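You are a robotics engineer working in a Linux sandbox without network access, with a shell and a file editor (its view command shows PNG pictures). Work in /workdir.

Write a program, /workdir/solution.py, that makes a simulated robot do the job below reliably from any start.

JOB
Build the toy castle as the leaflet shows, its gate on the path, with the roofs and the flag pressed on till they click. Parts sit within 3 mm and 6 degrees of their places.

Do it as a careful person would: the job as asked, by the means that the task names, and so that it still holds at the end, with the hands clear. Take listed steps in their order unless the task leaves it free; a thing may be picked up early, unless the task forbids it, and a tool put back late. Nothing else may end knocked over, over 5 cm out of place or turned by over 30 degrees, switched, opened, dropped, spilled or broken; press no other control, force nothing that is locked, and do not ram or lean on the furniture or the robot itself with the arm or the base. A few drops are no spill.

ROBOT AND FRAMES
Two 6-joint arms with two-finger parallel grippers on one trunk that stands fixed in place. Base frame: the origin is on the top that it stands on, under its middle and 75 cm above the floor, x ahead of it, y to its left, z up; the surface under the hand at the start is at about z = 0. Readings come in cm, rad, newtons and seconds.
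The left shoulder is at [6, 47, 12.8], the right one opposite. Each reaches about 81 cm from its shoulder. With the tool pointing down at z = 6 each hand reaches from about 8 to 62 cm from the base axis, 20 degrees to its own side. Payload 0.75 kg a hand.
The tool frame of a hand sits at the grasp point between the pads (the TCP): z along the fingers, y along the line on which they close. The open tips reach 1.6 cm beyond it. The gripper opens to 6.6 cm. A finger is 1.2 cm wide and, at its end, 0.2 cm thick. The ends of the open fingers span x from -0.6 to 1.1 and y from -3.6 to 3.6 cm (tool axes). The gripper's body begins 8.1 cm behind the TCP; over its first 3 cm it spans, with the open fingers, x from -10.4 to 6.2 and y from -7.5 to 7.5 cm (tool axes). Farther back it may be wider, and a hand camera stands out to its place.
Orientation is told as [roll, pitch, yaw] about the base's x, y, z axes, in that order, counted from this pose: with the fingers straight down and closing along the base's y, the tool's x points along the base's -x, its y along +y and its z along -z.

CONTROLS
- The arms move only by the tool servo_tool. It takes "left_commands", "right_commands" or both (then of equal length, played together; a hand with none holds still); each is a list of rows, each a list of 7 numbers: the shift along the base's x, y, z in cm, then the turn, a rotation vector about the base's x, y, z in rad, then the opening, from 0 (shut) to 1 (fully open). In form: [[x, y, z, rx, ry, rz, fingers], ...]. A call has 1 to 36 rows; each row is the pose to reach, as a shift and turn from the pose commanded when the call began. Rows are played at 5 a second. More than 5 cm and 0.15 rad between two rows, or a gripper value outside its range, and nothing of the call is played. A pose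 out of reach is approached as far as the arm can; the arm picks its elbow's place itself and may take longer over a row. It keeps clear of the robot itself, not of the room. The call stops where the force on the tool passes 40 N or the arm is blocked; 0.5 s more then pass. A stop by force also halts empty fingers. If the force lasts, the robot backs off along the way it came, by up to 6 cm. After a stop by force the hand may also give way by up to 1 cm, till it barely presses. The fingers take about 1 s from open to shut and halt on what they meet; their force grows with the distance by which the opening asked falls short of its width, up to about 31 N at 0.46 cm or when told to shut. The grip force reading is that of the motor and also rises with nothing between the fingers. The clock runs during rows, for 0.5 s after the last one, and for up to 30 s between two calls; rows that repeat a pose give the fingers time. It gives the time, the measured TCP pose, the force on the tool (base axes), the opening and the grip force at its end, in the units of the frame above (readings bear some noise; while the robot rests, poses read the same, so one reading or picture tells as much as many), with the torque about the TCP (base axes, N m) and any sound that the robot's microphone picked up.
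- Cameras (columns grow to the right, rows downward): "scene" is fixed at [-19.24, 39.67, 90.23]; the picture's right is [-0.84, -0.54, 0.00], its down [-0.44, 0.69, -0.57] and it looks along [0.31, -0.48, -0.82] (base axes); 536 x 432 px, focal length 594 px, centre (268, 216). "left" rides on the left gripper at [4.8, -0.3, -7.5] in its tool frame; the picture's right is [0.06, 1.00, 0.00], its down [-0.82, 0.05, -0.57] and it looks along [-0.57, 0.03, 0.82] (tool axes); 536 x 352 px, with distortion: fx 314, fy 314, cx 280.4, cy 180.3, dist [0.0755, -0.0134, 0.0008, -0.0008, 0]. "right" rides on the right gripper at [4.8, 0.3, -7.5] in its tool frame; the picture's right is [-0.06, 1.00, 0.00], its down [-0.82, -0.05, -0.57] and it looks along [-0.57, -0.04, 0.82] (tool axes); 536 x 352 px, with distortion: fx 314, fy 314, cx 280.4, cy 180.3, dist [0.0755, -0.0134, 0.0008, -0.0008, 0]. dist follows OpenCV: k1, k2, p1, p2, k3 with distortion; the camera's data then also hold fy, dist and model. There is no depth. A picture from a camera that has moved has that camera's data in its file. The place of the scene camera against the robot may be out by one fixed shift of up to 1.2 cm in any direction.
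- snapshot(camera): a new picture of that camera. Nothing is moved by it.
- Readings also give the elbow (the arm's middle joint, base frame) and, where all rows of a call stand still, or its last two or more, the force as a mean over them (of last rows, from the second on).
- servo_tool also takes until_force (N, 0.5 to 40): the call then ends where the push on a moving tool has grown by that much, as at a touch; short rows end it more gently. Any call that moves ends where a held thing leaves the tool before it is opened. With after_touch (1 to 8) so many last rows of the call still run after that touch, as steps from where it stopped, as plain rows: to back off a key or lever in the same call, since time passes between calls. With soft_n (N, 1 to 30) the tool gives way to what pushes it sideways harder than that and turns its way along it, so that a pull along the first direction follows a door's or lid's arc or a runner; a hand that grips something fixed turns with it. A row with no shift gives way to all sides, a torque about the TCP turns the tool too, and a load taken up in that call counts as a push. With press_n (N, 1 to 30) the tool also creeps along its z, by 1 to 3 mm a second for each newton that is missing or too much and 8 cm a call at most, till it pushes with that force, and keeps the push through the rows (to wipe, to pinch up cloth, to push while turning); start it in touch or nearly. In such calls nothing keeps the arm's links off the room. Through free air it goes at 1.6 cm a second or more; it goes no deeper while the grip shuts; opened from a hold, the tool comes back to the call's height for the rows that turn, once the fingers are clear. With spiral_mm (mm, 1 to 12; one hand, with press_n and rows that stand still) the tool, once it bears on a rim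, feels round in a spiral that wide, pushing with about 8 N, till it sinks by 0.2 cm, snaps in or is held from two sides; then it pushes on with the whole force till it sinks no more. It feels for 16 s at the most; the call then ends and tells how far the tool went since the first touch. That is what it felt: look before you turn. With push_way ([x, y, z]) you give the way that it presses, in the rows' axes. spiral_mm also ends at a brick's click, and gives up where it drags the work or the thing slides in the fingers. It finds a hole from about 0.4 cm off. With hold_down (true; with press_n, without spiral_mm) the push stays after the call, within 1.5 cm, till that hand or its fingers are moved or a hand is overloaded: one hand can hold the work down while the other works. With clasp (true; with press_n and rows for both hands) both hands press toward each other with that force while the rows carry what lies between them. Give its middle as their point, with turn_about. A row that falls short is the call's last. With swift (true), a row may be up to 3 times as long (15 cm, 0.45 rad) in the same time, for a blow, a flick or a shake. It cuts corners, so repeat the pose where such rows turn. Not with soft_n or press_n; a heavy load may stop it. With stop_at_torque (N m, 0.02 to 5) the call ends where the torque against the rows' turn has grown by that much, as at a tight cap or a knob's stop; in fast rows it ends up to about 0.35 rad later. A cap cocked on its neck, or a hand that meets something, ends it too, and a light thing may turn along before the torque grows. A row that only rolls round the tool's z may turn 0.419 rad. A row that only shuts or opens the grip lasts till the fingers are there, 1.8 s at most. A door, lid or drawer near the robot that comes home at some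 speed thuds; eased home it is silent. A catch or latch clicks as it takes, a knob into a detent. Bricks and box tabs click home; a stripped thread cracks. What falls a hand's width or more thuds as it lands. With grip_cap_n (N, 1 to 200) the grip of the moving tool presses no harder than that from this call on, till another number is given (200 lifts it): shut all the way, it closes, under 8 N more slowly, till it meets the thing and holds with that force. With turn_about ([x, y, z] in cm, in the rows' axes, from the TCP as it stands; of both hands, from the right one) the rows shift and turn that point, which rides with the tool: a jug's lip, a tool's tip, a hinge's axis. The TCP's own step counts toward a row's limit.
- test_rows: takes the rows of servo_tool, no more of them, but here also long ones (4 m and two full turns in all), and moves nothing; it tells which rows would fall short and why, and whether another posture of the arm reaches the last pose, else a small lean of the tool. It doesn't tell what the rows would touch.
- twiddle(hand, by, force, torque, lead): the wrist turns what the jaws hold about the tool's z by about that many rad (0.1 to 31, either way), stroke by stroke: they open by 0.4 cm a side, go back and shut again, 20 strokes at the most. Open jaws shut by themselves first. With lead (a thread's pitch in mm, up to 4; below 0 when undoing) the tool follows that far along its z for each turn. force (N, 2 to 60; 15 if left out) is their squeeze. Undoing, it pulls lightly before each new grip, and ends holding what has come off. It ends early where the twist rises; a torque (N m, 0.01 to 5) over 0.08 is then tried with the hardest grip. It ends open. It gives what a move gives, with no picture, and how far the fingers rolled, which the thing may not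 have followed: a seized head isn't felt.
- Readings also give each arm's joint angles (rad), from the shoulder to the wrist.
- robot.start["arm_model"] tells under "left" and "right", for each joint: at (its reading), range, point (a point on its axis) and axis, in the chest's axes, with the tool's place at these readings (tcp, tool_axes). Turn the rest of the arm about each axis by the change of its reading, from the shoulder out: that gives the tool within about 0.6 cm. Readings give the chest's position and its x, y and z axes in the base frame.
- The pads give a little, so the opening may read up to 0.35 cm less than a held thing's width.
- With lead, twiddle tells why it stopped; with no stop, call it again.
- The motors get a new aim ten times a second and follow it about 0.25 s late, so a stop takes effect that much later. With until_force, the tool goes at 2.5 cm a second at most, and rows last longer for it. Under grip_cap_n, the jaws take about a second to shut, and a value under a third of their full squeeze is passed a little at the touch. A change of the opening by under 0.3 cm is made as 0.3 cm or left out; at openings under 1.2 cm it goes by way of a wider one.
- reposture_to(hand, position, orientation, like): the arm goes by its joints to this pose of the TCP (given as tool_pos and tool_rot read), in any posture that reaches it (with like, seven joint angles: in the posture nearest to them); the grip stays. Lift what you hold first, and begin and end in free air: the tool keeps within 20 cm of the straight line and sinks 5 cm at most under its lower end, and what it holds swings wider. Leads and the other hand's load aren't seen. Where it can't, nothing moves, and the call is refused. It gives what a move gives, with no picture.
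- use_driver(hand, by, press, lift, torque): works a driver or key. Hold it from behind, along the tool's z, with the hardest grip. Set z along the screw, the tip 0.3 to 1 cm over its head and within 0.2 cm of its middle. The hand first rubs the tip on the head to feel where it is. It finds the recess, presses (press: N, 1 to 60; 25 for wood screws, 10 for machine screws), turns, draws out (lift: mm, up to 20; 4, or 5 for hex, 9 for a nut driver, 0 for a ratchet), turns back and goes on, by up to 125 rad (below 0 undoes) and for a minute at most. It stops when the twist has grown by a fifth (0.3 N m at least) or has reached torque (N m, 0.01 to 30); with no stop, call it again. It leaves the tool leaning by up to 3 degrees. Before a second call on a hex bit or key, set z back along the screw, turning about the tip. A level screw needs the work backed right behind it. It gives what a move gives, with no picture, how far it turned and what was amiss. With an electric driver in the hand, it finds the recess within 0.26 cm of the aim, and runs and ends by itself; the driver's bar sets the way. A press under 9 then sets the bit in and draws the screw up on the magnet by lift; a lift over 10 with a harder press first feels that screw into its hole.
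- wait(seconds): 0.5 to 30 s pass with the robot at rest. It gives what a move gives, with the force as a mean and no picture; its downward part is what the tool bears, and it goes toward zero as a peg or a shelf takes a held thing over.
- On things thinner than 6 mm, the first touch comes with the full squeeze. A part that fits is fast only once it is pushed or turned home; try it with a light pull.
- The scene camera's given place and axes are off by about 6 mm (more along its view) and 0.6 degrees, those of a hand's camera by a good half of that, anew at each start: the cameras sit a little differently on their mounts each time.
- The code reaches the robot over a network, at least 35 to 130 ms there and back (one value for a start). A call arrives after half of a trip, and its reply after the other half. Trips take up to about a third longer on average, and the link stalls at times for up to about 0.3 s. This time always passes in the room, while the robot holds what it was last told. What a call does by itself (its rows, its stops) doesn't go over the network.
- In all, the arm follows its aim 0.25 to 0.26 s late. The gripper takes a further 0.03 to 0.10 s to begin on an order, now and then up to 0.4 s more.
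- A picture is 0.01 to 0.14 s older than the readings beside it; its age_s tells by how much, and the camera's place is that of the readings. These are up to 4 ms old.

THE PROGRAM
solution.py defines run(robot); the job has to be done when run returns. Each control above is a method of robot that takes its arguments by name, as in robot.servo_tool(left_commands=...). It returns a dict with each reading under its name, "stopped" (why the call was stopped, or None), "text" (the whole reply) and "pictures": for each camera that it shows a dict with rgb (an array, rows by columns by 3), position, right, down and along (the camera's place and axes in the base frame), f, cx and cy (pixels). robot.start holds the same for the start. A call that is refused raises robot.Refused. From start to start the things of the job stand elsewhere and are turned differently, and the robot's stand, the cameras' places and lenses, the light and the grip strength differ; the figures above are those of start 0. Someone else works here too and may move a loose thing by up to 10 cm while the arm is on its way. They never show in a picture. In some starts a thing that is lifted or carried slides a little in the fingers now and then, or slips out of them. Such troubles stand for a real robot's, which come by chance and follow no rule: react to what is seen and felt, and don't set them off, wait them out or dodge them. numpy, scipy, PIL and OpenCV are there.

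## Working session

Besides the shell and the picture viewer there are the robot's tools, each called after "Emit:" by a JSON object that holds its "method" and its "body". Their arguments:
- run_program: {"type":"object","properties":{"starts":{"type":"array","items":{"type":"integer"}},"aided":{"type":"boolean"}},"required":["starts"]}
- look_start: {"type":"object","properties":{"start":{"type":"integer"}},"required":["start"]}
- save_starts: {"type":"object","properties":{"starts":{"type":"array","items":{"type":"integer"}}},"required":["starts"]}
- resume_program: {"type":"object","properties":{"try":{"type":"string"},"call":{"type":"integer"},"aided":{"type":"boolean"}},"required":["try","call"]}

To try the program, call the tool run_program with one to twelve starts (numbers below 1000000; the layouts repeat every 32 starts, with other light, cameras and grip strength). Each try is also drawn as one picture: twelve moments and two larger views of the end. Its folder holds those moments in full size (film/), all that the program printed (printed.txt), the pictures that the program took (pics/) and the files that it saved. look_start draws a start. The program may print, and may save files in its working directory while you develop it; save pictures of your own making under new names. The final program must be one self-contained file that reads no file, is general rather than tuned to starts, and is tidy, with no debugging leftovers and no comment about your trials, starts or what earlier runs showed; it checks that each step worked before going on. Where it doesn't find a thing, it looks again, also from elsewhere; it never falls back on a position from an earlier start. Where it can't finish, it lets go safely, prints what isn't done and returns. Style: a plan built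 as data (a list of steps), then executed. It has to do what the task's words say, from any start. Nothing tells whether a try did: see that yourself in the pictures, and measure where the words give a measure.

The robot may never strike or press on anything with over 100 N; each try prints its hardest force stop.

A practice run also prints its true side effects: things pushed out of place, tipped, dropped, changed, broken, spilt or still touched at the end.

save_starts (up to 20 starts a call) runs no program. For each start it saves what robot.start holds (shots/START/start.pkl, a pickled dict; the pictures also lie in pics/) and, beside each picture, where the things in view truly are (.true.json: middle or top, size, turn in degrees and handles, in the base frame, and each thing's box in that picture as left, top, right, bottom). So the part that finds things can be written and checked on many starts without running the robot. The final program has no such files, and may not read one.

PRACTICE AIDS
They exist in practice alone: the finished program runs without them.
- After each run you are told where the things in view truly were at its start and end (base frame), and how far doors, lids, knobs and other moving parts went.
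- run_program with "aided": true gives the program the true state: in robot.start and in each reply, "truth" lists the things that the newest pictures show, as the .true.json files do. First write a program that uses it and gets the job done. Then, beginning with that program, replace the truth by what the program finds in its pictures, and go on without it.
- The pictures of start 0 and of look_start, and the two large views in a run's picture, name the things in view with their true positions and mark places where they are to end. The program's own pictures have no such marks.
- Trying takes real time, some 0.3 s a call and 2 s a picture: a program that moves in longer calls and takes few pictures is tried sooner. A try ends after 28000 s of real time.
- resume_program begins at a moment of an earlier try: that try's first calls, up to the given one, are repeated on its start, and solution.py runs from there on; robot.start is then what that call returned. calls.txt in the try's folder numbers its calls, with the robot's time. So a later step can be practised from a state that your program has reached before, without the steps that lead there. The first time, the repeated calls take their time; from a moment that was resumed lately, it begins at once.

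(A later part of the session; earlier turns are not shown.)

Emit:
{"method": "run_program", "body": {"starts": [7024,7025,7026,7027,7028,7029,7030,7031,7032,7033,7034,7035], "aided": false}}

```text
start 7024: the program ran to its end; ended at 1991 s after 1157 calls; force stops 0; side effects: none; picture: runs/049_start7024/film.png
truly, at the start (base frame, cm): castle base middle [27.2, 2.3, 0.7], turned -95.0 degrees; short tower middle [36.1, 21.3, 3.9], turned -39.0 degrees; short tower middle [35.7, 45.5, 3.9], turned 45.0 degrees; tall tower middle [34.5, 31.9, 5.2], turned 151.0 degrees; castle wall middle [24.4, -17.9, 3.6], turned -89.0 degrees; castle wall middle [29.4, -17.9, 3.6], turned -89.0 degrees; portcullis middle [33.3, -28.2, 4.6], turned -89.0 degrees; tower roof middle [4.8, 24.8, 2.5], turned -137.0 degrees; tower roof middle [20.2, 47.0, 2.5], turned 50.0 degrees; toy flag middle [48.2, -28.6, 0.4], turned 60.0 degrees; slotted board middle [29.4, -21.8, 1.2], turned -89.0 degrees; leaflet middle [56.0, 9.3, 13.3], turned -89.0 degrees
truly, at the end (base frame, cm): castle base middle [27.4, 2.5, 0.7], turned -95.0 degrees; short tower middle [22.3, 9.4, 4.4], turned -64.0 degrees; tall tower middle [33.0, 2.0, 5.7], turned 175.0 degrees; castle wall middle [27.7, 5.7, 4.0], turned 145.0 degrees; tower roof middle [4.8, 24.8, 2.5], turned -137.0 degrees; tower roof middle [20.4, 28.3, 2.5], turned -105.0 degrees; tower roof middle [20.2, 47.0, 2.5], turned 50.0 degrees; toy flag middle [48.2, -28.6, 0.4], turned 60.0 degrees; slotted board middle [29.3, -21.8, 1.2], turned -90.0 degrees
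Setback: the grip on the gate failed
Setback: the grip on the gate failed
Setback: the portcullis does not sit right
Setback: the portcullis is not where it was
Setback: there is no part for the portcullis
Setback: there is no part for the portcullis
Setback: there is no part for the portcullis
Setback: there is no part for the portcullis
Setback: there is no part for the portcullis
Setback: there is no part for the portcullis
Setback: there is no part for the portcullis
Setback: there is no part for the portcullis
Setback: there is no part for the portcullis
Not done: portcullis, left roof, right roof, red roof, flag

start 7025: the program ran to its end; ended at 1275 s after 896 calls; force stops 0; side effects: none; picture: runs/049_start7025/film.png
truly, at the start (base frame, cm): castle base middle [25.7, -5.8, 0.7], turned -119.0 degrees; short tower middle [38.1, 35.1, 3.9], turned -62.0 degrees; short tower middle [28.9, 30.4, 3.9], turned 141.0 degrees; tall tower middle [35.2, 21.1, 5.2], turned 159.0 degrees; castle wall middle [25.3, -29.5, 3.6], turned -90.0 degrees; castle wall middle [30.3, -29.5, 3.6], turned -90.0 degrees; gate wall middle [15.4, -25.4, 2.9], turned -51.0 degrees; portcullis middle [34.2, -39.9, 4.6], turned -90.0 degrees; tower roof middle [7.6, 13.3, 2.5], turned -154.0 degrees; tower roof middle [21.2, 12.8, 2.5], turned -22.0 degrees; tower roof middle [35.5, 13.0, 2.5], turned 175.0 degrees; toy flag middle [48.7, -46.8, 0.4], turned -58.0 degrees; leaflet middle [55.8, -12.6, 13.3], turned -93.0 degrees; slotted board middle [30.3, -33.4, 1.2], turned -90.0 degrees
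truly, at the end (base frame, cm): castle base middle [25.9, -5.9, 0.7], turned -120.0 degrees; short tower middle [17.7, -8.7, 4.4], turned 31.0 degrees; short tower middle [24.3, 2.5, 4.4], turned -90.0 degrees; tall tower middle [30.7, -8.7, 5.7], turned 152.0 degrees; castle wall middle [27.5, -3.1, 4.0], turned 119.0 degrees; castle wall middle [24.2, -8.7, 4.0], turned -1.0 degrees; gate wall middle [21.0, -3.1, 4.2], turned 60.0 degrees; portcullis middle [21.0, -3.0, 5.0], turned -120.0 degrees; tower roof middle [17.7, -8.7, 10.2], turned -149.0 degrees; tower roof middle [24.3, 2.5, 10.2], turned -29.0 degrees; tower roof middle [30.7, -8.7, 12.8], turned 92.0 degrees; toy flag middle [29.7, -8.2, 17.2], turned 153.0 degrees; slotted board middle [29.9, -33.5, 1.2], turned -91.0 degrees
Setback: the short tower is not where it was
Setback: the left arm was stopped: stopped in row 19 (left hand): the held thing left the tool; the commanded pose is now the measured one
The castle is built.

start 7026: the program ran to its end; ended at 1159 s after 904 calls; force stops 0; side effects: none; picture: runs/049_start7026/film.png
truly, at the start (base frame, cm): castle base middle [29.1, -2.5, 0.7], turned -50.0 degrees; short tower middle [29.4, 18.4, 3.9], turned -158.0 degrees; short tower middle [35.3, 31.0, 3.9], turned -148.0 degrees; tall tower middle [52.2, 39.4, 5.2], turned -12.0 degrees; castle wall middle [25.8, -32.9, 3.6], turned -86.0 degrees; castle wall middle [30.8, -32.6, 3.6], turned -86.0 degrees; gate wall middle [7.6, -27.9, 2.9], turned -29.0 degrees; portcullis middle [35.3, -42.7, 4.6], turned -86.0 degrees; tower roof middle [6.4, 14.4, 2.5], turned 22.0 degrees; tower roof middle [46.6, 17.3, 2.5], turned 154.0 degrees; tower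 roof middle [13.3, 24.9, 2.5], turned -19.0 degrees; toy flag middle [24.0, -20.2, 0.4], turned 46.0 degrees; leaflet middle [57.5, -18.0, 13.3], turned -83.0 degrees; slotted board middle [31.0, -36.5, 1.2], turned -86.0 degrees
truly, at the end (base frame, cm): castle base middle [28.8, -2.9, 0.7], turned -52.0 degrees; short tower middle [20.4, -1.3, 4.4], turned -23.0 degrees; short tower middle [28.4, -11.5, 4.4], turned 99.0 degrees; tall tower middle [33.2, 0.6, 5.7], turned -141.0 degrees; castle wall middle [26.8, -0.4, 4.0], turned -171.0 degrees; castle wall middle [30.8, -5.5, 4.0], turned -112.0 degrees; gate wall middle [24.4, -6.5, 4.2], turned -51.0 degrees; portcullis middle [24.4, -6.4, 5.0], turned -51.0 degrees; tower roof middle [20.4, -1.3, 10.2], turned 37.0 degrees; tower roof middle [28.4, -11.5, 10.2], turned 159.0 degrees; tower roof middle [33.2, 0.6, 12.8], turned 38.0 degrees; toy flag middle [32.3, -0.1, 17.2], turned -142.0 degrees; slotted board middle [30.9, -36.6, 1.2], turned -91.0 degrees
Setback: the dark roof is not where it was
The castle is built.

start 7027: the program ran to its end; ended at 2045 s after 1386 calls; force stops 1, the hardest at 42 N; side effects: none; picture: runs/049_start7027/film.png
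truly, at the start (base frame, cm): castle base middle [31.5, -4.8, 0.7], turned -71.0 degrees; short tower middle [10.4, 14.2, 3.9], turned 172.0 degrees; short tower middle [9.9, 29.2, 3.9], turned -90.0 degrees; tall tower middle [32.0, 28.8, 5.2], turned 130.0 degrees; castle wall middle [16.0, -30.3, 3.6], turned -67.0 degrees; castle wall middle [20.6, -28.4, 3.6], turned -67.0 degrees; gate wall middle [36.0, -35.6, 0.9], turned -94.0 degrees; portcullis middle [28.2, -36.5, 4.6], turned -67.0 degrees; tower roof middle [26.9, 15.1, 2.5], turned -117.0 degrees; tower roof middle [41.5, 31.8, 2.5], turned 100.0 degrees; tower roof middle [39.9, 17.6, 2.5], turned -51.0 degrees; toy flag middle [26.1, -39.7, 1.3], turned 88.0 degrees; leaflet middle [59.8, -9.5, 13.3], turned -86.0 degrees; slotted board middle [22.1, -32.0, 1.2], turned -67.0 degrees
truly, at the end (base frame, cm): castle base middle [31.5, -5.0, 0.7], turned -71.0 degrees; short tower middle [24.0, -0.6, 4.4], turned -41.0 degrees; short tower middle [28.2, -13.0, 4.4], turned 79.0 degrees; castle wall middle [31.0, -0.6, 4.0], turned 6.0 degrees; castle wall middle [32.9, -7.6, 4.0], turned -131.0 degrees; gate wall middle [26.2, -6.8, 4.2], turned 109.0 degrees; portcullis middle [26.2, -6.8, 5.0], turned 109.0 degrees; tower roof middle [24.0, -0.6, 10.2], turned 139.0 degrees; tower roof middle [28.2, -13.0, 10.2], turned -41.0 degrees; tower roof middle [43.3, -9.0, 2.5], turned -112.0 degrees; toy flag middle [42.7, -10.1, 6.9], turned -117.0 degrees; slotted board middle [21.7, -32.2, 1.2], turned -67.0 degrees
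Setback: the short tower has to be gripped anew, squarely
Setback: the flag does not sit right
Setback: the flag and its place are not seen as expected
Setback: the flag and its place are not seen as expected
Setback: the flag is not where it was
Setback: the flag is not where it was
Setback: the flag is not where it was
Setback: the flag is not where it was
Setback: there is no part for the flag
Setback: there is no part for the flag
Setback: the flag is not where it was
Setback: there is no part for the flag
Not done: flag

start 7028: the program ran to its end; ended at 1384 s after 1058 calls; force stops 0; side effects: none; picture: runs/049_start7028/film.png
truly, at the start (base frame, cm): castle base middle [25.4, 8.1, 0.7], turned -73.0 degrees; short tower middle [43.0, 43.7, 3.9], turned 147.0 degrees; short tower middle [27.2, 40.6, 3.9], turned -130.0 degrees; tall tower middle [19.4, 42.5, 5.2], turned -100.0 degrees; castle wall middle [26.7, -25.9, 3.6], turned -72.0 degrees; castle wall middle [31.5, -24.3, 3.6], turned -72.0 degrees; gate wall middle [14.6, -14.7, 2.9], turned -94.0 degrees; portcullis middle [38.4, -33.1, 4.6], turned -72.0 degrees; tower roof middle [28.4, 30.0, 2.5], turned -66.0 degrees; tower roof middle [42.7, 28.9, 2.5], turned 29.0 degrees; tower roof middle [4.3, 14.7, 2.5], turned -31.0 degrees; toy flag middle [32.9, -10.1, 0.4], turned -75.0 degrees; slotted board middle [32.7, -28.1, 1.2], turned -72.0 degrees
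truly, at the end (base frame, cm): castle base middle [25.5, 8.1, 0.7], turned -74.0 degrees; short tower middle [21.9, 0.2, 4.4], turned 76.0 degrees; short tower middle [18.3, 12.7, 4.4], turned -43.0 degrees; tall tower middle [31.0, 9.6, 5.7], turned -164.0 degrees; castle wall middle [26.5, 5.0, 4.0], turned 46.0 degrees; castle wall middle [24.7, 11.2, 4.0], turned 166.0 degrees; gate wall middle [20.2, 6.5, 4.2], turned -74.0 degrees; portcullis middle [20.1, 6.5, 5.0], turned -74.0 degrees; tower roof middle [18.3, 12.7, 10.2], turned -103.0 degrees; tower roof middle [21.9, 0.2, 10.2], turned -164.0 degrees; tower roof middle [31.0, 9.6, 12.8], turned 136.0 degrees; toy flag middle [29.9, 9.3, 17.2], turned -164.0 degrees; slotted board middle [32.6, -28.1, 1.2], turned -72.0 degrees
Setback: the left wall has to be gripped anew
Setback: the portcullis does not sit right
The castle is built.

start 7029: the program ran to its end; ended at 1110 s after 799 calls; force stops 0; side effects: none; picture: runs/049_start7029/film.png
truly, at the start (base frame, cm): castle base middle [23.5, -2.1, 0.7], turned 130.0 degrees; short tower middle [16.2, 22.8, 3.9], turned -5.0 degrees; short tower middle [45.1, 35.1, 3.9], turned -60.0 degrees; tall tower middle [28.4, 18.1, 5.2], turned -14.0 degrees; castle wall middle [22.8, -25.6, 3.6], turned -102.0 degrees; castle wall middle [27.7, -26.6, 3.6], turned -102.0 degrees; gate wall middle [53.0, -26.8, 2.9], turned 154.0 degrees; portcullis middle [29.3, -37.6, 4.6], turned -102.0 degrees; tower roof middle [37.2, 21.3, 2.5], turned -164.0 degrees; tower roof middle [6.6, 27.8, 2.5], turned 89.0 degrees; tower roof middle [31.5, 31.2, 2.5], turned 73.0 degrees; toy flag middle [41.3, -16.3, 0.4], turned 117.0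 degrees; slotted board middle [26.9, -30.4, 1.2], turned -102.0 degrees; leaflet middle [59.3, 3.9, 13.3], turned -97.0 degrees
truly, at the end (base frame, cm): castle base middle [23.6, -2.3, 0.7], turned 130.0 degrees; short tower middle [32.1, -3.7, 4.4], turned 160.0 degrees; short tower middle [23.7, 6.2, 4.4], turned -80.0 degrees; tall tower middle [19.2, -6.0, 5.7], turned 40.0 degrees; castle wall middle [25.7, -4.8, 4.0], turned 10.0 degrees; castle wall middle [21.5, 0.1, 4.0], turned -110.0 degrees; gate wall middle [27.9, 1.3, 4.2], turned -50.0 degrees; portcullis middle [27.9, 1.4, 5.0], turned 130.0 degrees; tower roof middle [32.1, -3.7, 10.2], turned 160.0 degrees; tower roof middle [23.7, 6.2, 10.2], turned 161.0 degrees; tower roof middle [19.2, -6.0, 12.8], turned 101.0 degrees; toy flag middle [20.1, -5.2, 17.2], turned 40.0 degrees; slotted board middle [26.8, -30.5, 1.2], turned -103.0 degrees
The castle is built.

start 7030: the program ran to its end; ended at 1565 s after 1187 calls; force stops 0; side effects: none; picture: runs/049_start7030/film.png
truly, at the start (base frame, cm): castle base middle [20.8, -1.8, 0.7], turned -100.0 degrees; short tower middle [39.6, 25.6, 3.9], turned 54.0 degrees; short tower middle [50.0, 28.4, 3.9], turned 134.0 degrees; tall tower middle [31.0, 24.2, 5.2], turned -14.0 degrees; castle wall middle [21.7, -29.1, 3.6], turned -84.0 degrees; castle wall middle [26.7, -28.6, 3.6], turned -84.0 degrees; gate wall middle [8.1, -33.2, 2.9], turned 137.0 degrees; portcullis middle [31.6, -38.6, 4.6], turned -84.0 degrees; tower roof middle [26.6, 31.5, 2.5], turned -1.0 degrees; tower roof middle [7.9, 14.7, 2.5], turned 103.0 degrees; tower roof middle [16.9, 20.8, 2.5], turned -45.0 degrees; toy flag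 middle [24.6, -17.2, 0.4], turned -47.0 degrees; leaflet middle [51.1, -8.7, 13.3], turned -92.0 degrees; slotted board middle [27.1, -32.5, 1.2], turned -84.0 degrees
truly, at the end (base frame, cm): castle base middle [21.3, -2.1, 0.7], turned -100.0 degrees; short tower middle [16.9, 5.3, 4.4], turned -69.0 degrees; short tower middle [14.6, -7.5, 4.4], turned 50.0 degrees; tall tower middle [26.8, -3.1, 5.7], turned 170.0 degrees; castle wall middle [21.9, 1.1, 4.0], turned 139.0 degrees; castle wall middle [20.7, -5.3, 4.0], turned 20.0 degrees; gate wall middle [15.7, -1.1, 4.2], turned -100.0 degrees; portcullis middle [15.7, -1.1, 5.0], turned 80.0 degrees; tower roof middle [14.6, -7.5, 10.2], turned -131.0 degrees; tower roof middle [16.9, 5.3, 10.2], turned 111.0 degrees; tower roof middle [26.8, -3.1, 12.8], turned -11.0 degrees; toy flag middle [25.7, -2.9, 17.2], turned 171.0 degrees; slotted board middle [27.1, -32.6, 1.2], turned -83.0 degrees
Setback: the short tower is not where it was
Setback: the grip on the gate failed
Setback: the fingers do not get round the gate
Setback: the fingers do not get round the portcullis
Setback: the grip on the flag failed
The castle is built.

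start 7031: the program ran to its end; ended at 1071 s after 798 calls; force stops 0; side effects: none; picture: runs/049_start7031/film.png
truly, at the start (base frame, cm): castle base middle [26.3, -0.6, 0.7], turned -25.0 degrees; short tower middle [33.1, 28.3, 3.9], turned -135.0 degrees; short tower middle [44.7, 17.1, 3.9], turned 95.0 degrees; tall tower middle [47.8, 25.6, 5.2], turned 126.0 degrees; castle wall middle [26.0, -31.9, 3.6], turned -94.0 degrees; castle wall middle [30.9, -32.2, 3.6], turned -94.0 degrees; gate wall middle [45.8, -41.5, 2.9], turned -85.0 degrees; portcullis middle [34.1, -42.9, 4.6], turned -94.0 degrees; tower roof middle [28.9, 19.0, 2.5], turned -51.0 degrees; tower roof middle [25.6, 45.8, 2.5], turned -147.0 degrees; toy flag middle [10.4, -17.7, 0.4], turned -174.0 degrees; leaflet middle [60.3, -5.2, 13.3], turned -95.0 degrees; slotted board middle [30.7, -36.1, 1.2], turned -94.0 degrees
truly, at the end (base frame, cm): castle base middle [26.3, -1.0, 0.7], turned -26.0 degrees; short tower middle [29.8, -9.0, 4.4], turned 124.0 degrees; short tower middle [18.0, -3.3, 4.4], turned 4.0 degrees; tall tower middle [28.8, 4.0, 5.7], turned -116.0 degrees; castle wall middle [23.4, 0.3, 4.0], turned -146.0 degrees; castle wall middle [29.3, -2.4, 4.0], turned 94.0 degrees; gate wall middle [23.9, -6.2, 4.2], turned 154.0 degrees; portcullis middle [24.0, -6.2, 5.0], turned 155.0 degrees; tower roof middle [18.0, -3.3, 10.2], turned -176.0 degrees; tower roof middle [29.8, -9.0, 10.2], turned -116.0 degrees; tower roof middle [28.8, 4.0, 12.8], turned -176.0 degrees; toy flag middle [28.3, 2.9, 17.2], turned -116.0 degrees; slotted board middle [30.2, -36.1, 1.2], turned -95.0 degrees
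The castle is built.

start 7032: the program ran to its end; ended at 1180 s after 874 calls; force stops 0; side effects: none; picture: runs/049_start7032/film.png
truly, at the start (base frame, cm): castle base middle [20.4, 3.5, 0.7], turned -154.0 degrees; short tower middle [42.2, 34.8, 3.9], turned 118.0 degrees; short tower middle [30.9, 37.8, 3.9], turned -64.0 degrees; tall tower middle [22.7, 38.0, 5.2], turned -63.0 degrees; castle wall middle [20.3, -24.4, 3.6], turned -92.0 degrees; castle wall middle [25.3, -24.6, 3.6], turned -92.0 degrees; gate wall middle [9.0, -17.6, 2.9], turned 56.0 degrees; portcullis middle [28.8, -35.1, 4.6], turned -92.0 degrees; tower roof middle [-2.4, 14.4, 2.5], turned 45.0 degrees; tower roof middle [16.6, 26.6, 2.5], turned -33.0 degrees; tower roof middle [27.2, 22.0, 2.5], turned -3.0 degrees; toy flag middle [41.3, -18.9, 0.4], turned 178.0 degrees; slotted board middle [25.2, -28.5, 1.2], turned -92.0 degrees; leaflet middle [53.4, 7.9, 13.3], turned -96.0 degrees
truly, at the end (base frame, cm): castle base middle [20.3, 3.2, 0.7], turned -154.0 degrees; short tower middle [23.7, 11.0, 4.4], turned -124.0 degrees; short tower middle [12.0, 5.4, 4.4], turned -4.0 degrees; tall tower middle [22.8, -1.9, 5.7], turned 116.0 degrees; castle wall middle [23.3, 4.6, 4.0], turned -94.0 degrees; castle wall middle [17.5, 1.7, 4.0], turned 146.0 degrees; gate wall middle [17.9, 8.2, 4.2], turned 26.0 degrees; portcullis middle [17.9, 8.3, 5.0], turned 26.0 degrees; tower roof middle [12.0, 5.4, 10.2], turned -4.0 degrees; tower roof middle [23.7, 11.0, 10.2], turned 176.0 degrees; tower roof middle [22.8, -1.9, 12.8], turned 176.0 degrees; toy flag middle [22.3, -0.9, 17.2], turned 116.0 degrees; slotted board middle [25.0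, -28.5, 1.2], turned -92.0 degrees
Setback: the dark roof has to be gripped anew, squarely
The castle is built.

start 7033: the program ran to its end; ended at 1069 s after 827 calls; force stops 0; side effects: none; picture: runs/049_start7033/film.png
truly, at the start (base frame, cm): castle base middle [21.8, -5.0, 0.7], turned 116.0 degrees; short tower middle [40.7, 35.7, 3.9], turned 75.0 degrees; short tower middle [28.3, 38.2, 3.9], turned -139.0 degrees; tall tower middle [38.1, 12.1, 5.2], turned 171.0 degrees; castle wall middle [25.6, -31.5, 3.6], turned -85.0 degrees; castle wall middle [30.6, -31.0, 3.6], turned -85.0 degrees; gate wall middle [40.8, -13.8, 2.9], turned -9.0 degrees; portcullis middle [35.3, -41.1, 4.6], turned -85.0 degrees; tower roof middle [26.1, 17.3, 2.5], turned -36.0 degrees; tower roof middle [42.1, 24.2, 2.5], turned -49.0 degrees; tower roof middle [14.2, 22.7, 2.5], turned -25.0 degrees; toy flag middle [14.4, -23.9, 0.4], turned -116.0 degrees; leaflet middle [57.6, -4.8, 13.3], turned -91.0 degrees; slotted board middle [30.9, -34.9, 1.2], turned -85.0 degrees
truly, at the end (base frame, cm): castle base middle [22.2, -5.5, 0.7], turned 115.0 degrees; short tower middle [30.0, -9.1, 4.4], turned 145.0 degrees; short tower middle [24.6, 2.7, 4.4], turned -94.0 degrees; tall tower middle [17.1, -7.9, 5.7], turned 25.0 degrees; castle wall middle [23.5, -8.5, 4.0], turned -5.0 degrees; castle wall middle [20.8, -2.6, 4.0], turned -125.0 degrees; gate wall middle [27.3, -3.1, 4.2], turned -66.0 degrees; portcullis middle [27.3, -3.1, 5.0], turned 114.0 degrees; tower roof middle [30.0, -9.1, 10.2], turned 25.0 degrees; tower roof middle [24.6, 2.7, 10.2], turned -154.0 degrees; tower roof middle [17.1, -7.9, 12.8], turned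 84.0 degrees; toy flag middle [18.1, -7.4, 17.2], turned 24.0 degrees; slotted board middle [30.7, -35.1, 1.2], turned -87.0 degrees
The castle is built.

start 7034: the program ran to its end; ended at 1109 s after 861 calls; force stops 0; side effects: none; picture: runs/049_start7034/film.png
truly, at the start (base frame, cm): castle base middle [26.6, -0.5, 0.7], turned 0.0 degrees; short tower middle [15.3, 32.1, 3.9], turned 86.0 degrees; short tower middle [49.4, 24.4, 3.9], turned 102.0 degrees; tall tower middle [11.4, 10.2, 5.2], turned 20.0 degrees; castle wall middle [19.7, -33.1, 3.6], turned -87.0 degrees; castle wall middle [24.7, -32.8, 3.6], turned -87.0 degrees; gate wall middle [7.1, -11.2, 2.9], turned -164.0 degrees; portcullis middle [29.1, -43.0, 4.6], turned -87.0 degrees; tower roof middle [37.5, 25.2, 2.5], turned 85.0 degrees; tower roof middle [22.9, 16.8, 2.5], turned 155.0 degrees; tower roof middle [22.9, 26.9, 2.5], turned 84.0 degrees; toy flag middle [27.9, -38.4, 1.3], turned -150.0 degrees; leaflet middle [49.8, -16.7, 13.3], turned -86.0 degrees; slotted board middle [24.9, -36.7, 1.2], turned -87.0 degrees
truly, at the end (base frame, cm): castle base middle [26.4, -0.3, 0.7], turned 1.0 degrees; short tower middle [33.0, -5.8, 4.4], turned 151.0 degrees; short tower middle [20.0, -6.0, 4.4], turned 31.0 degrees; tall tower middle [26.4, 5.3, 5.7], turned -90.0 degrees; castle wall middle [23.2, -0.4, 4.0], turned -119.0 degrees; castle wall middle [29.7, -0.3, 4.0], turned -59.0 degrees; gate wall middle [26.5, -5.9, 4.2], turned -179.0 degrees; portcullis middle [26.5, -5.9, 5.0], turned -179.0 degrees; tower roof middle [20.0, -6.0, 10.2], turned -89.0 degrees; tower roof middle [33.0, -5.8, 10.2], turned -149.0 degrees;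 tower roof middle [26.4, 5.3, 12.8], turned -29.0 degrees; toy flag middle [26.4, 4.1, 17.2], turned -90.0 degrees; slotted board middle [24.7, -36.8, 1.2], turned -87.0 degrees; leaflet middle [49.8, -16.7, 13.3], turned -86.0 degrees
Setback: the dark roof is not where it was
The castle is built.

start 7035: the program ran to its end; ended at 1103 s after 800 calls; force stops 0; side effects: none; picture: runs/049_start7035/film.png
truly, at the start (base frame, cm): castle base middle [25.5, -4.8, 0.7], turned 164.0 degrees; short tower middle [41.1, 13.5, 3.9], turned -172.0 degrees; short tower middle [42.0, 31.2, 3.9], turned 112.0 degrees; tall tower middle [18.4, 40.4, 5.2], turned -37.0 degrees; castle wall middle [22.2, -30.7, 3.6], turned -91.0 degrees; castle wall middle [27.2, -30.8, 3.6], turned -91.0 degrees; gate wall middle [41.7, -36.0, 2.9], turned 155.0 degrees; tower roof middle [23.8, 15.0, 2.5], turned -140.0 degrees; tower roof middle [30.3, 31.2, 2.5], turned -153.0 degrees; tower roof middle [11.4, 20.1, 2.5], turned -139.0 degrees; toy flag middle [22.0, -20.5, 0.4], turned 93.0 degrees; slotted board middle [27.2, -34.7, 1.2], turned -91.0 degrees; leaflet middle [57.8, 3.8, 13.3], turned -93.0 degrees
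truly, at the end (base frame, cm): castle base middle [25.6, -5.2, 0.7], turned 163.0 degrees; short tower middle [33.5, -1.7, 4.4], turned -167.0 degrees; short tower middle [21.0, 2.1, 4.4], turned -47.0 degrees; tall tower middle [23.9, -10.6, 5.7], turned 73.0 degrees; castle wall middle [28.7, -6.1, 4.0], turned 43.0 degrees; castle wall middle [22.5, -4.3, 4.0], turned -77.0 degrees; gate wall middle [27.3, 0.2, 4.2], turned 163.0 degrees; portcullis middle [27.3, 0.2, 5.0], turned 164.0 degrees; tower roof middle [33.5, -1.7, 10.2], turned 13.0 degrees; tower roof middle [21.0, 2.1, 10.2], turned -47.0 degrees; tower roof middle [23.9, -10.6, 12.8], turned -47.0 degrees; toy flag middle [24.3, -9.5, 17.2], turned 73.0 degrees; slotted board middle [27.1, -34.7, 1.2], turned -91.0 degrees
The castle is built.
```

View /workdir/runs/049_start7024/film.png

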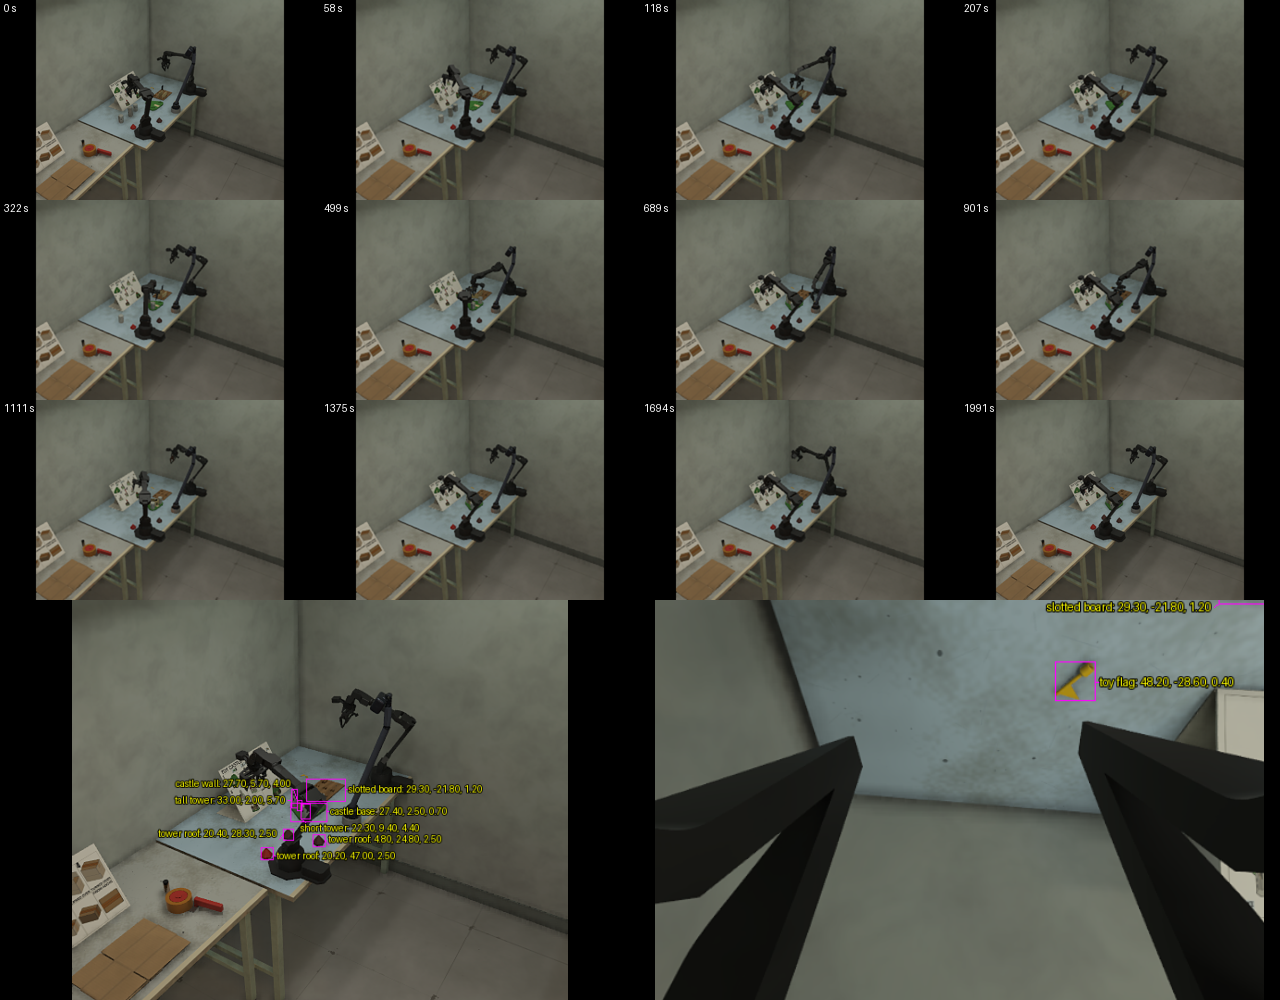

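View /workdir/runs/049_start7027/film.png

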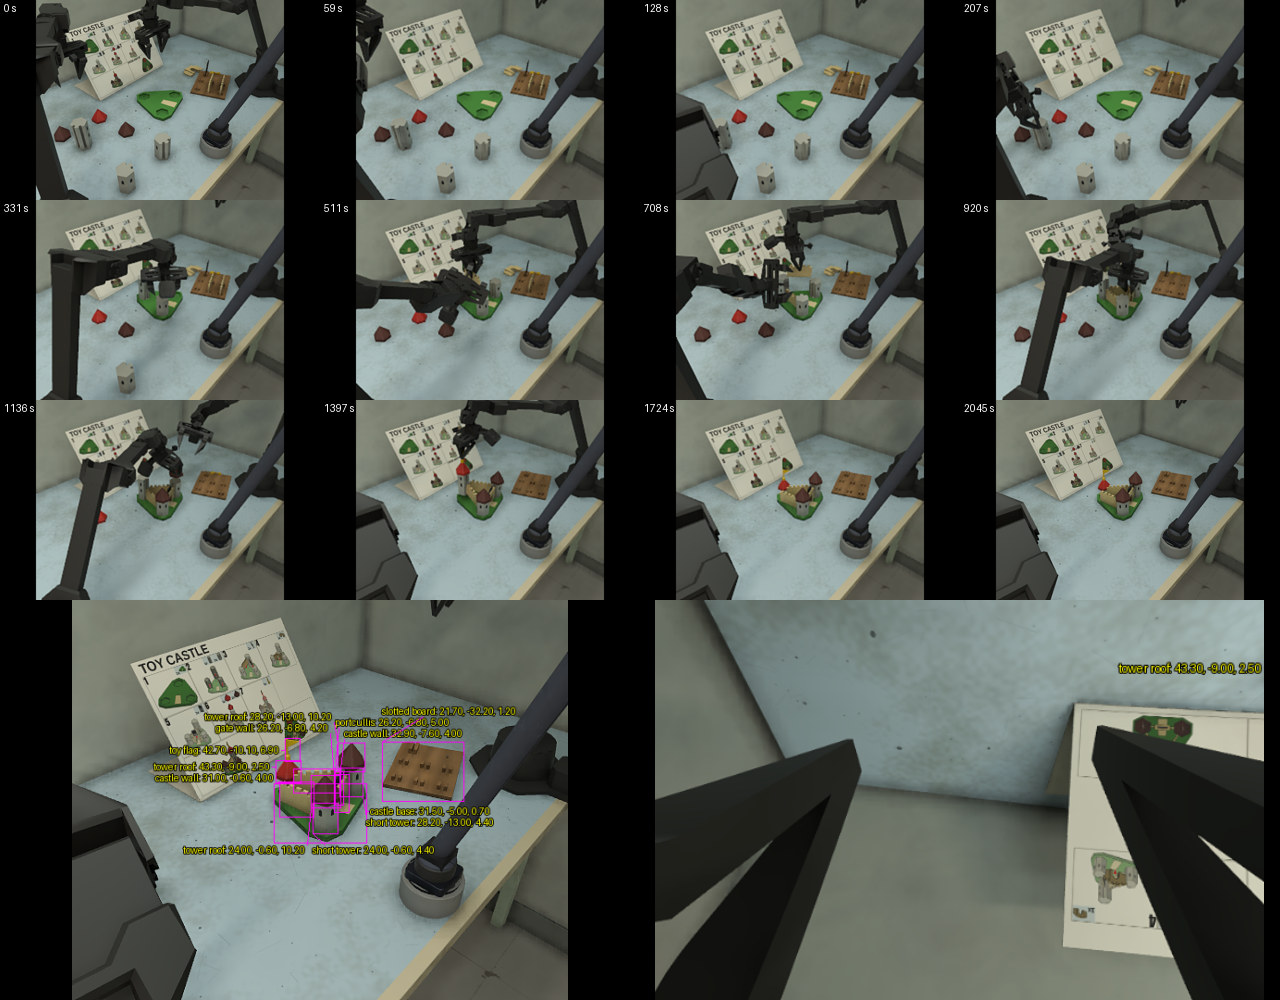

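```bash
cd /workdir && wc -l src/*.py && cat dev/mk.sh dev/release.py dev/scan.sh && ls dev
```

```text
    21 src/00_head.py
   250 src/10_geometry.py
   154 src/20_shapes.py
    70 src/30_chain.py
    59 src/35_body.py
   201 src/40_arm.py
    33 src/45_colour.py
   326 src/50_view.py
    44 src/55_calibration.py
   246 src/60_room.py
   118 src/65_parts.py
    52 src/70_plan.py
   235 src/75_choice.py
   405 src/78_finder.py
   534 src/80_builder.py
    40 src/90_run.py
  2788 total
#!/bin/bash
cd /workdir; cat src/*.py dev/util.py dev/exbase.py "$@" > solution.py; python3 -m py_compile solution.py
import ast,glob,builtins,symtable,re,sys
text=''.join(open(f).read() for f in sorted(glob.glob('/workdir/src/*.py')))
text=''.join(l for l in text.splitlines(True) if not l.rstrip().endswith('#DEV'))
assert 'DEV' not in text
out=sys.argv[1] if len(sys.argv)>1 else '/workdir/solution.py'
open(out,'w').write(text); compile(text,out,'exec')
top=symtable.symtable(text,out,'exec'); known={s.get_name() for s in top.get_symbols() if s.is_assigned() or s.is_imported() or s.is_namespace()}|set(dir(builtins))
def frees(t): return {s.get_name() for c in t.get_children() for s in c.get_symbols() if s.is_free()}|{n for c in t.get_children() for n in frees(c)}
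def walk(t):
    for s in t.get_symbols():
        n=s.get_name()
        if s.is_global() and s.is_referenced() and n not in known: print('undefined',n,t.get_name(),t.get_lineno())
    for c in t.get_children(): walk(c)
walk(top)
for f in ast.walk(ast.parse(text)):
    if isinstance(f,ast.FunctionDef):
        N=[n for n in ast.walk(f) if isinstance(n,ast.Name)]
        for n in ({n.id for n in N if isinstance(n.ctx,ast.Store)}|{a.arg for a in f.args.args})-{n.id for n in N if isinstance(n.ctx,ast.Load)}-{'_','self'}: print('unused local',n,f.name,f.lineno)
words=re.findall(r'\w+',text)
for node in ast.walk(ast.parse(text)):
    names=[node.name] if isinstance(node,(ast.FunctionDef,ast.ClassDef)) else [node.attr] if isinstance(node,ast.Attribute) and isinstance(node.ctx,ast.Store) else []
    for n in names:
        if words.count(n)<2: print('never used',n)
for n in known-set(dir(builtins)):
    if words.count(n)<2: print('never used',n)
L=text.splitlines(); print(len(L),'lines; over 120:',sum(len(l)>120 for l in L),'over 130:',sum(len(l)>130 for l in L))
#!/bin/bash
# scan.sh RUN [regex]
for d in /workdir/runs/$1_start*; do echo "== ${d##*_}: $(grep -c blocked $d/log.txt) blocked, $(grep -c handover $d/log.txt) handovers, $(grep SAVED $d/log.txt | tail -1)"; grep -n "${2:-Setback\|blocked\|Looking\|CRASH\|Not done\|clearing\|put down\|nudge\|turned otherwise\|left the tool\|passed its limit}" $d/log.txt | sed 's/  */ /g' | cut -c1-130; done
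20_shapes_old.py
C.pkl
base.py
basefits.pkl
cal.pkl
col.pkl
dims.py
dims2.py
drop.py
ex1.py
ex10.py
ex11.py
ex12.py
ex13.py
ex14.py
ex2.py
ex3.py
ex30.py
ex31.py
ex4.py
ex40.py
ex5.py
ex50.py
ex51.py
ex6.py
ex7.py
ex8.py
ex9.py
exbase.py
fingers0.pkl
fit0.py
found0.pkl
found32.pkl
found33.pkl
found35.pkl
found41.pkl
found46.pkl
found47.pkl
found51.pkl
found56.pkl
found60.pkl
full.py
grid.py
grip_views.pkl
hy.py
judge.py
kin.py
lay.py
ld.py
lg.sh
lib.py
mk.sh
mont.py
parts0.pkl
plot.py
pr.sh
release.py
release_048.py
resume.json
rollprobe.py
rollprobe2.py
rs.py
scan.sh
self.pkl
shares.py
src_031
src_042
sv.py
t1.py
t10.py
t11.py
t12.py
t13.py
t14.py
t15.py
t16.py
t17.py
t18.py
t19.py
t2.py
t20.py
t21.py
t22.py
t23.py
t24.py
t25.py
t26.py
t27.py
t28.py
t29.py
t3.py
t30.py
t31.py
t32.py
t33.py
t34.py
t35.py
t36.py
t37.py
t38.py
t39.py
t4.py
t40.py
t41.py
t42.py
t43.py
t44.py
t45.py
t46.py
t47.py
t48.py
t49.py
t5.py
t50.py
t51.py
t52.py
t53.py
t54.py
t55.py
t6.py
t60.py
t61.py
t62.py
t63.py
t7.py
t70.py
t71.py
t72.py
t73.py
t74.py
t8.py
t9.py
util.py
views.pkl
```

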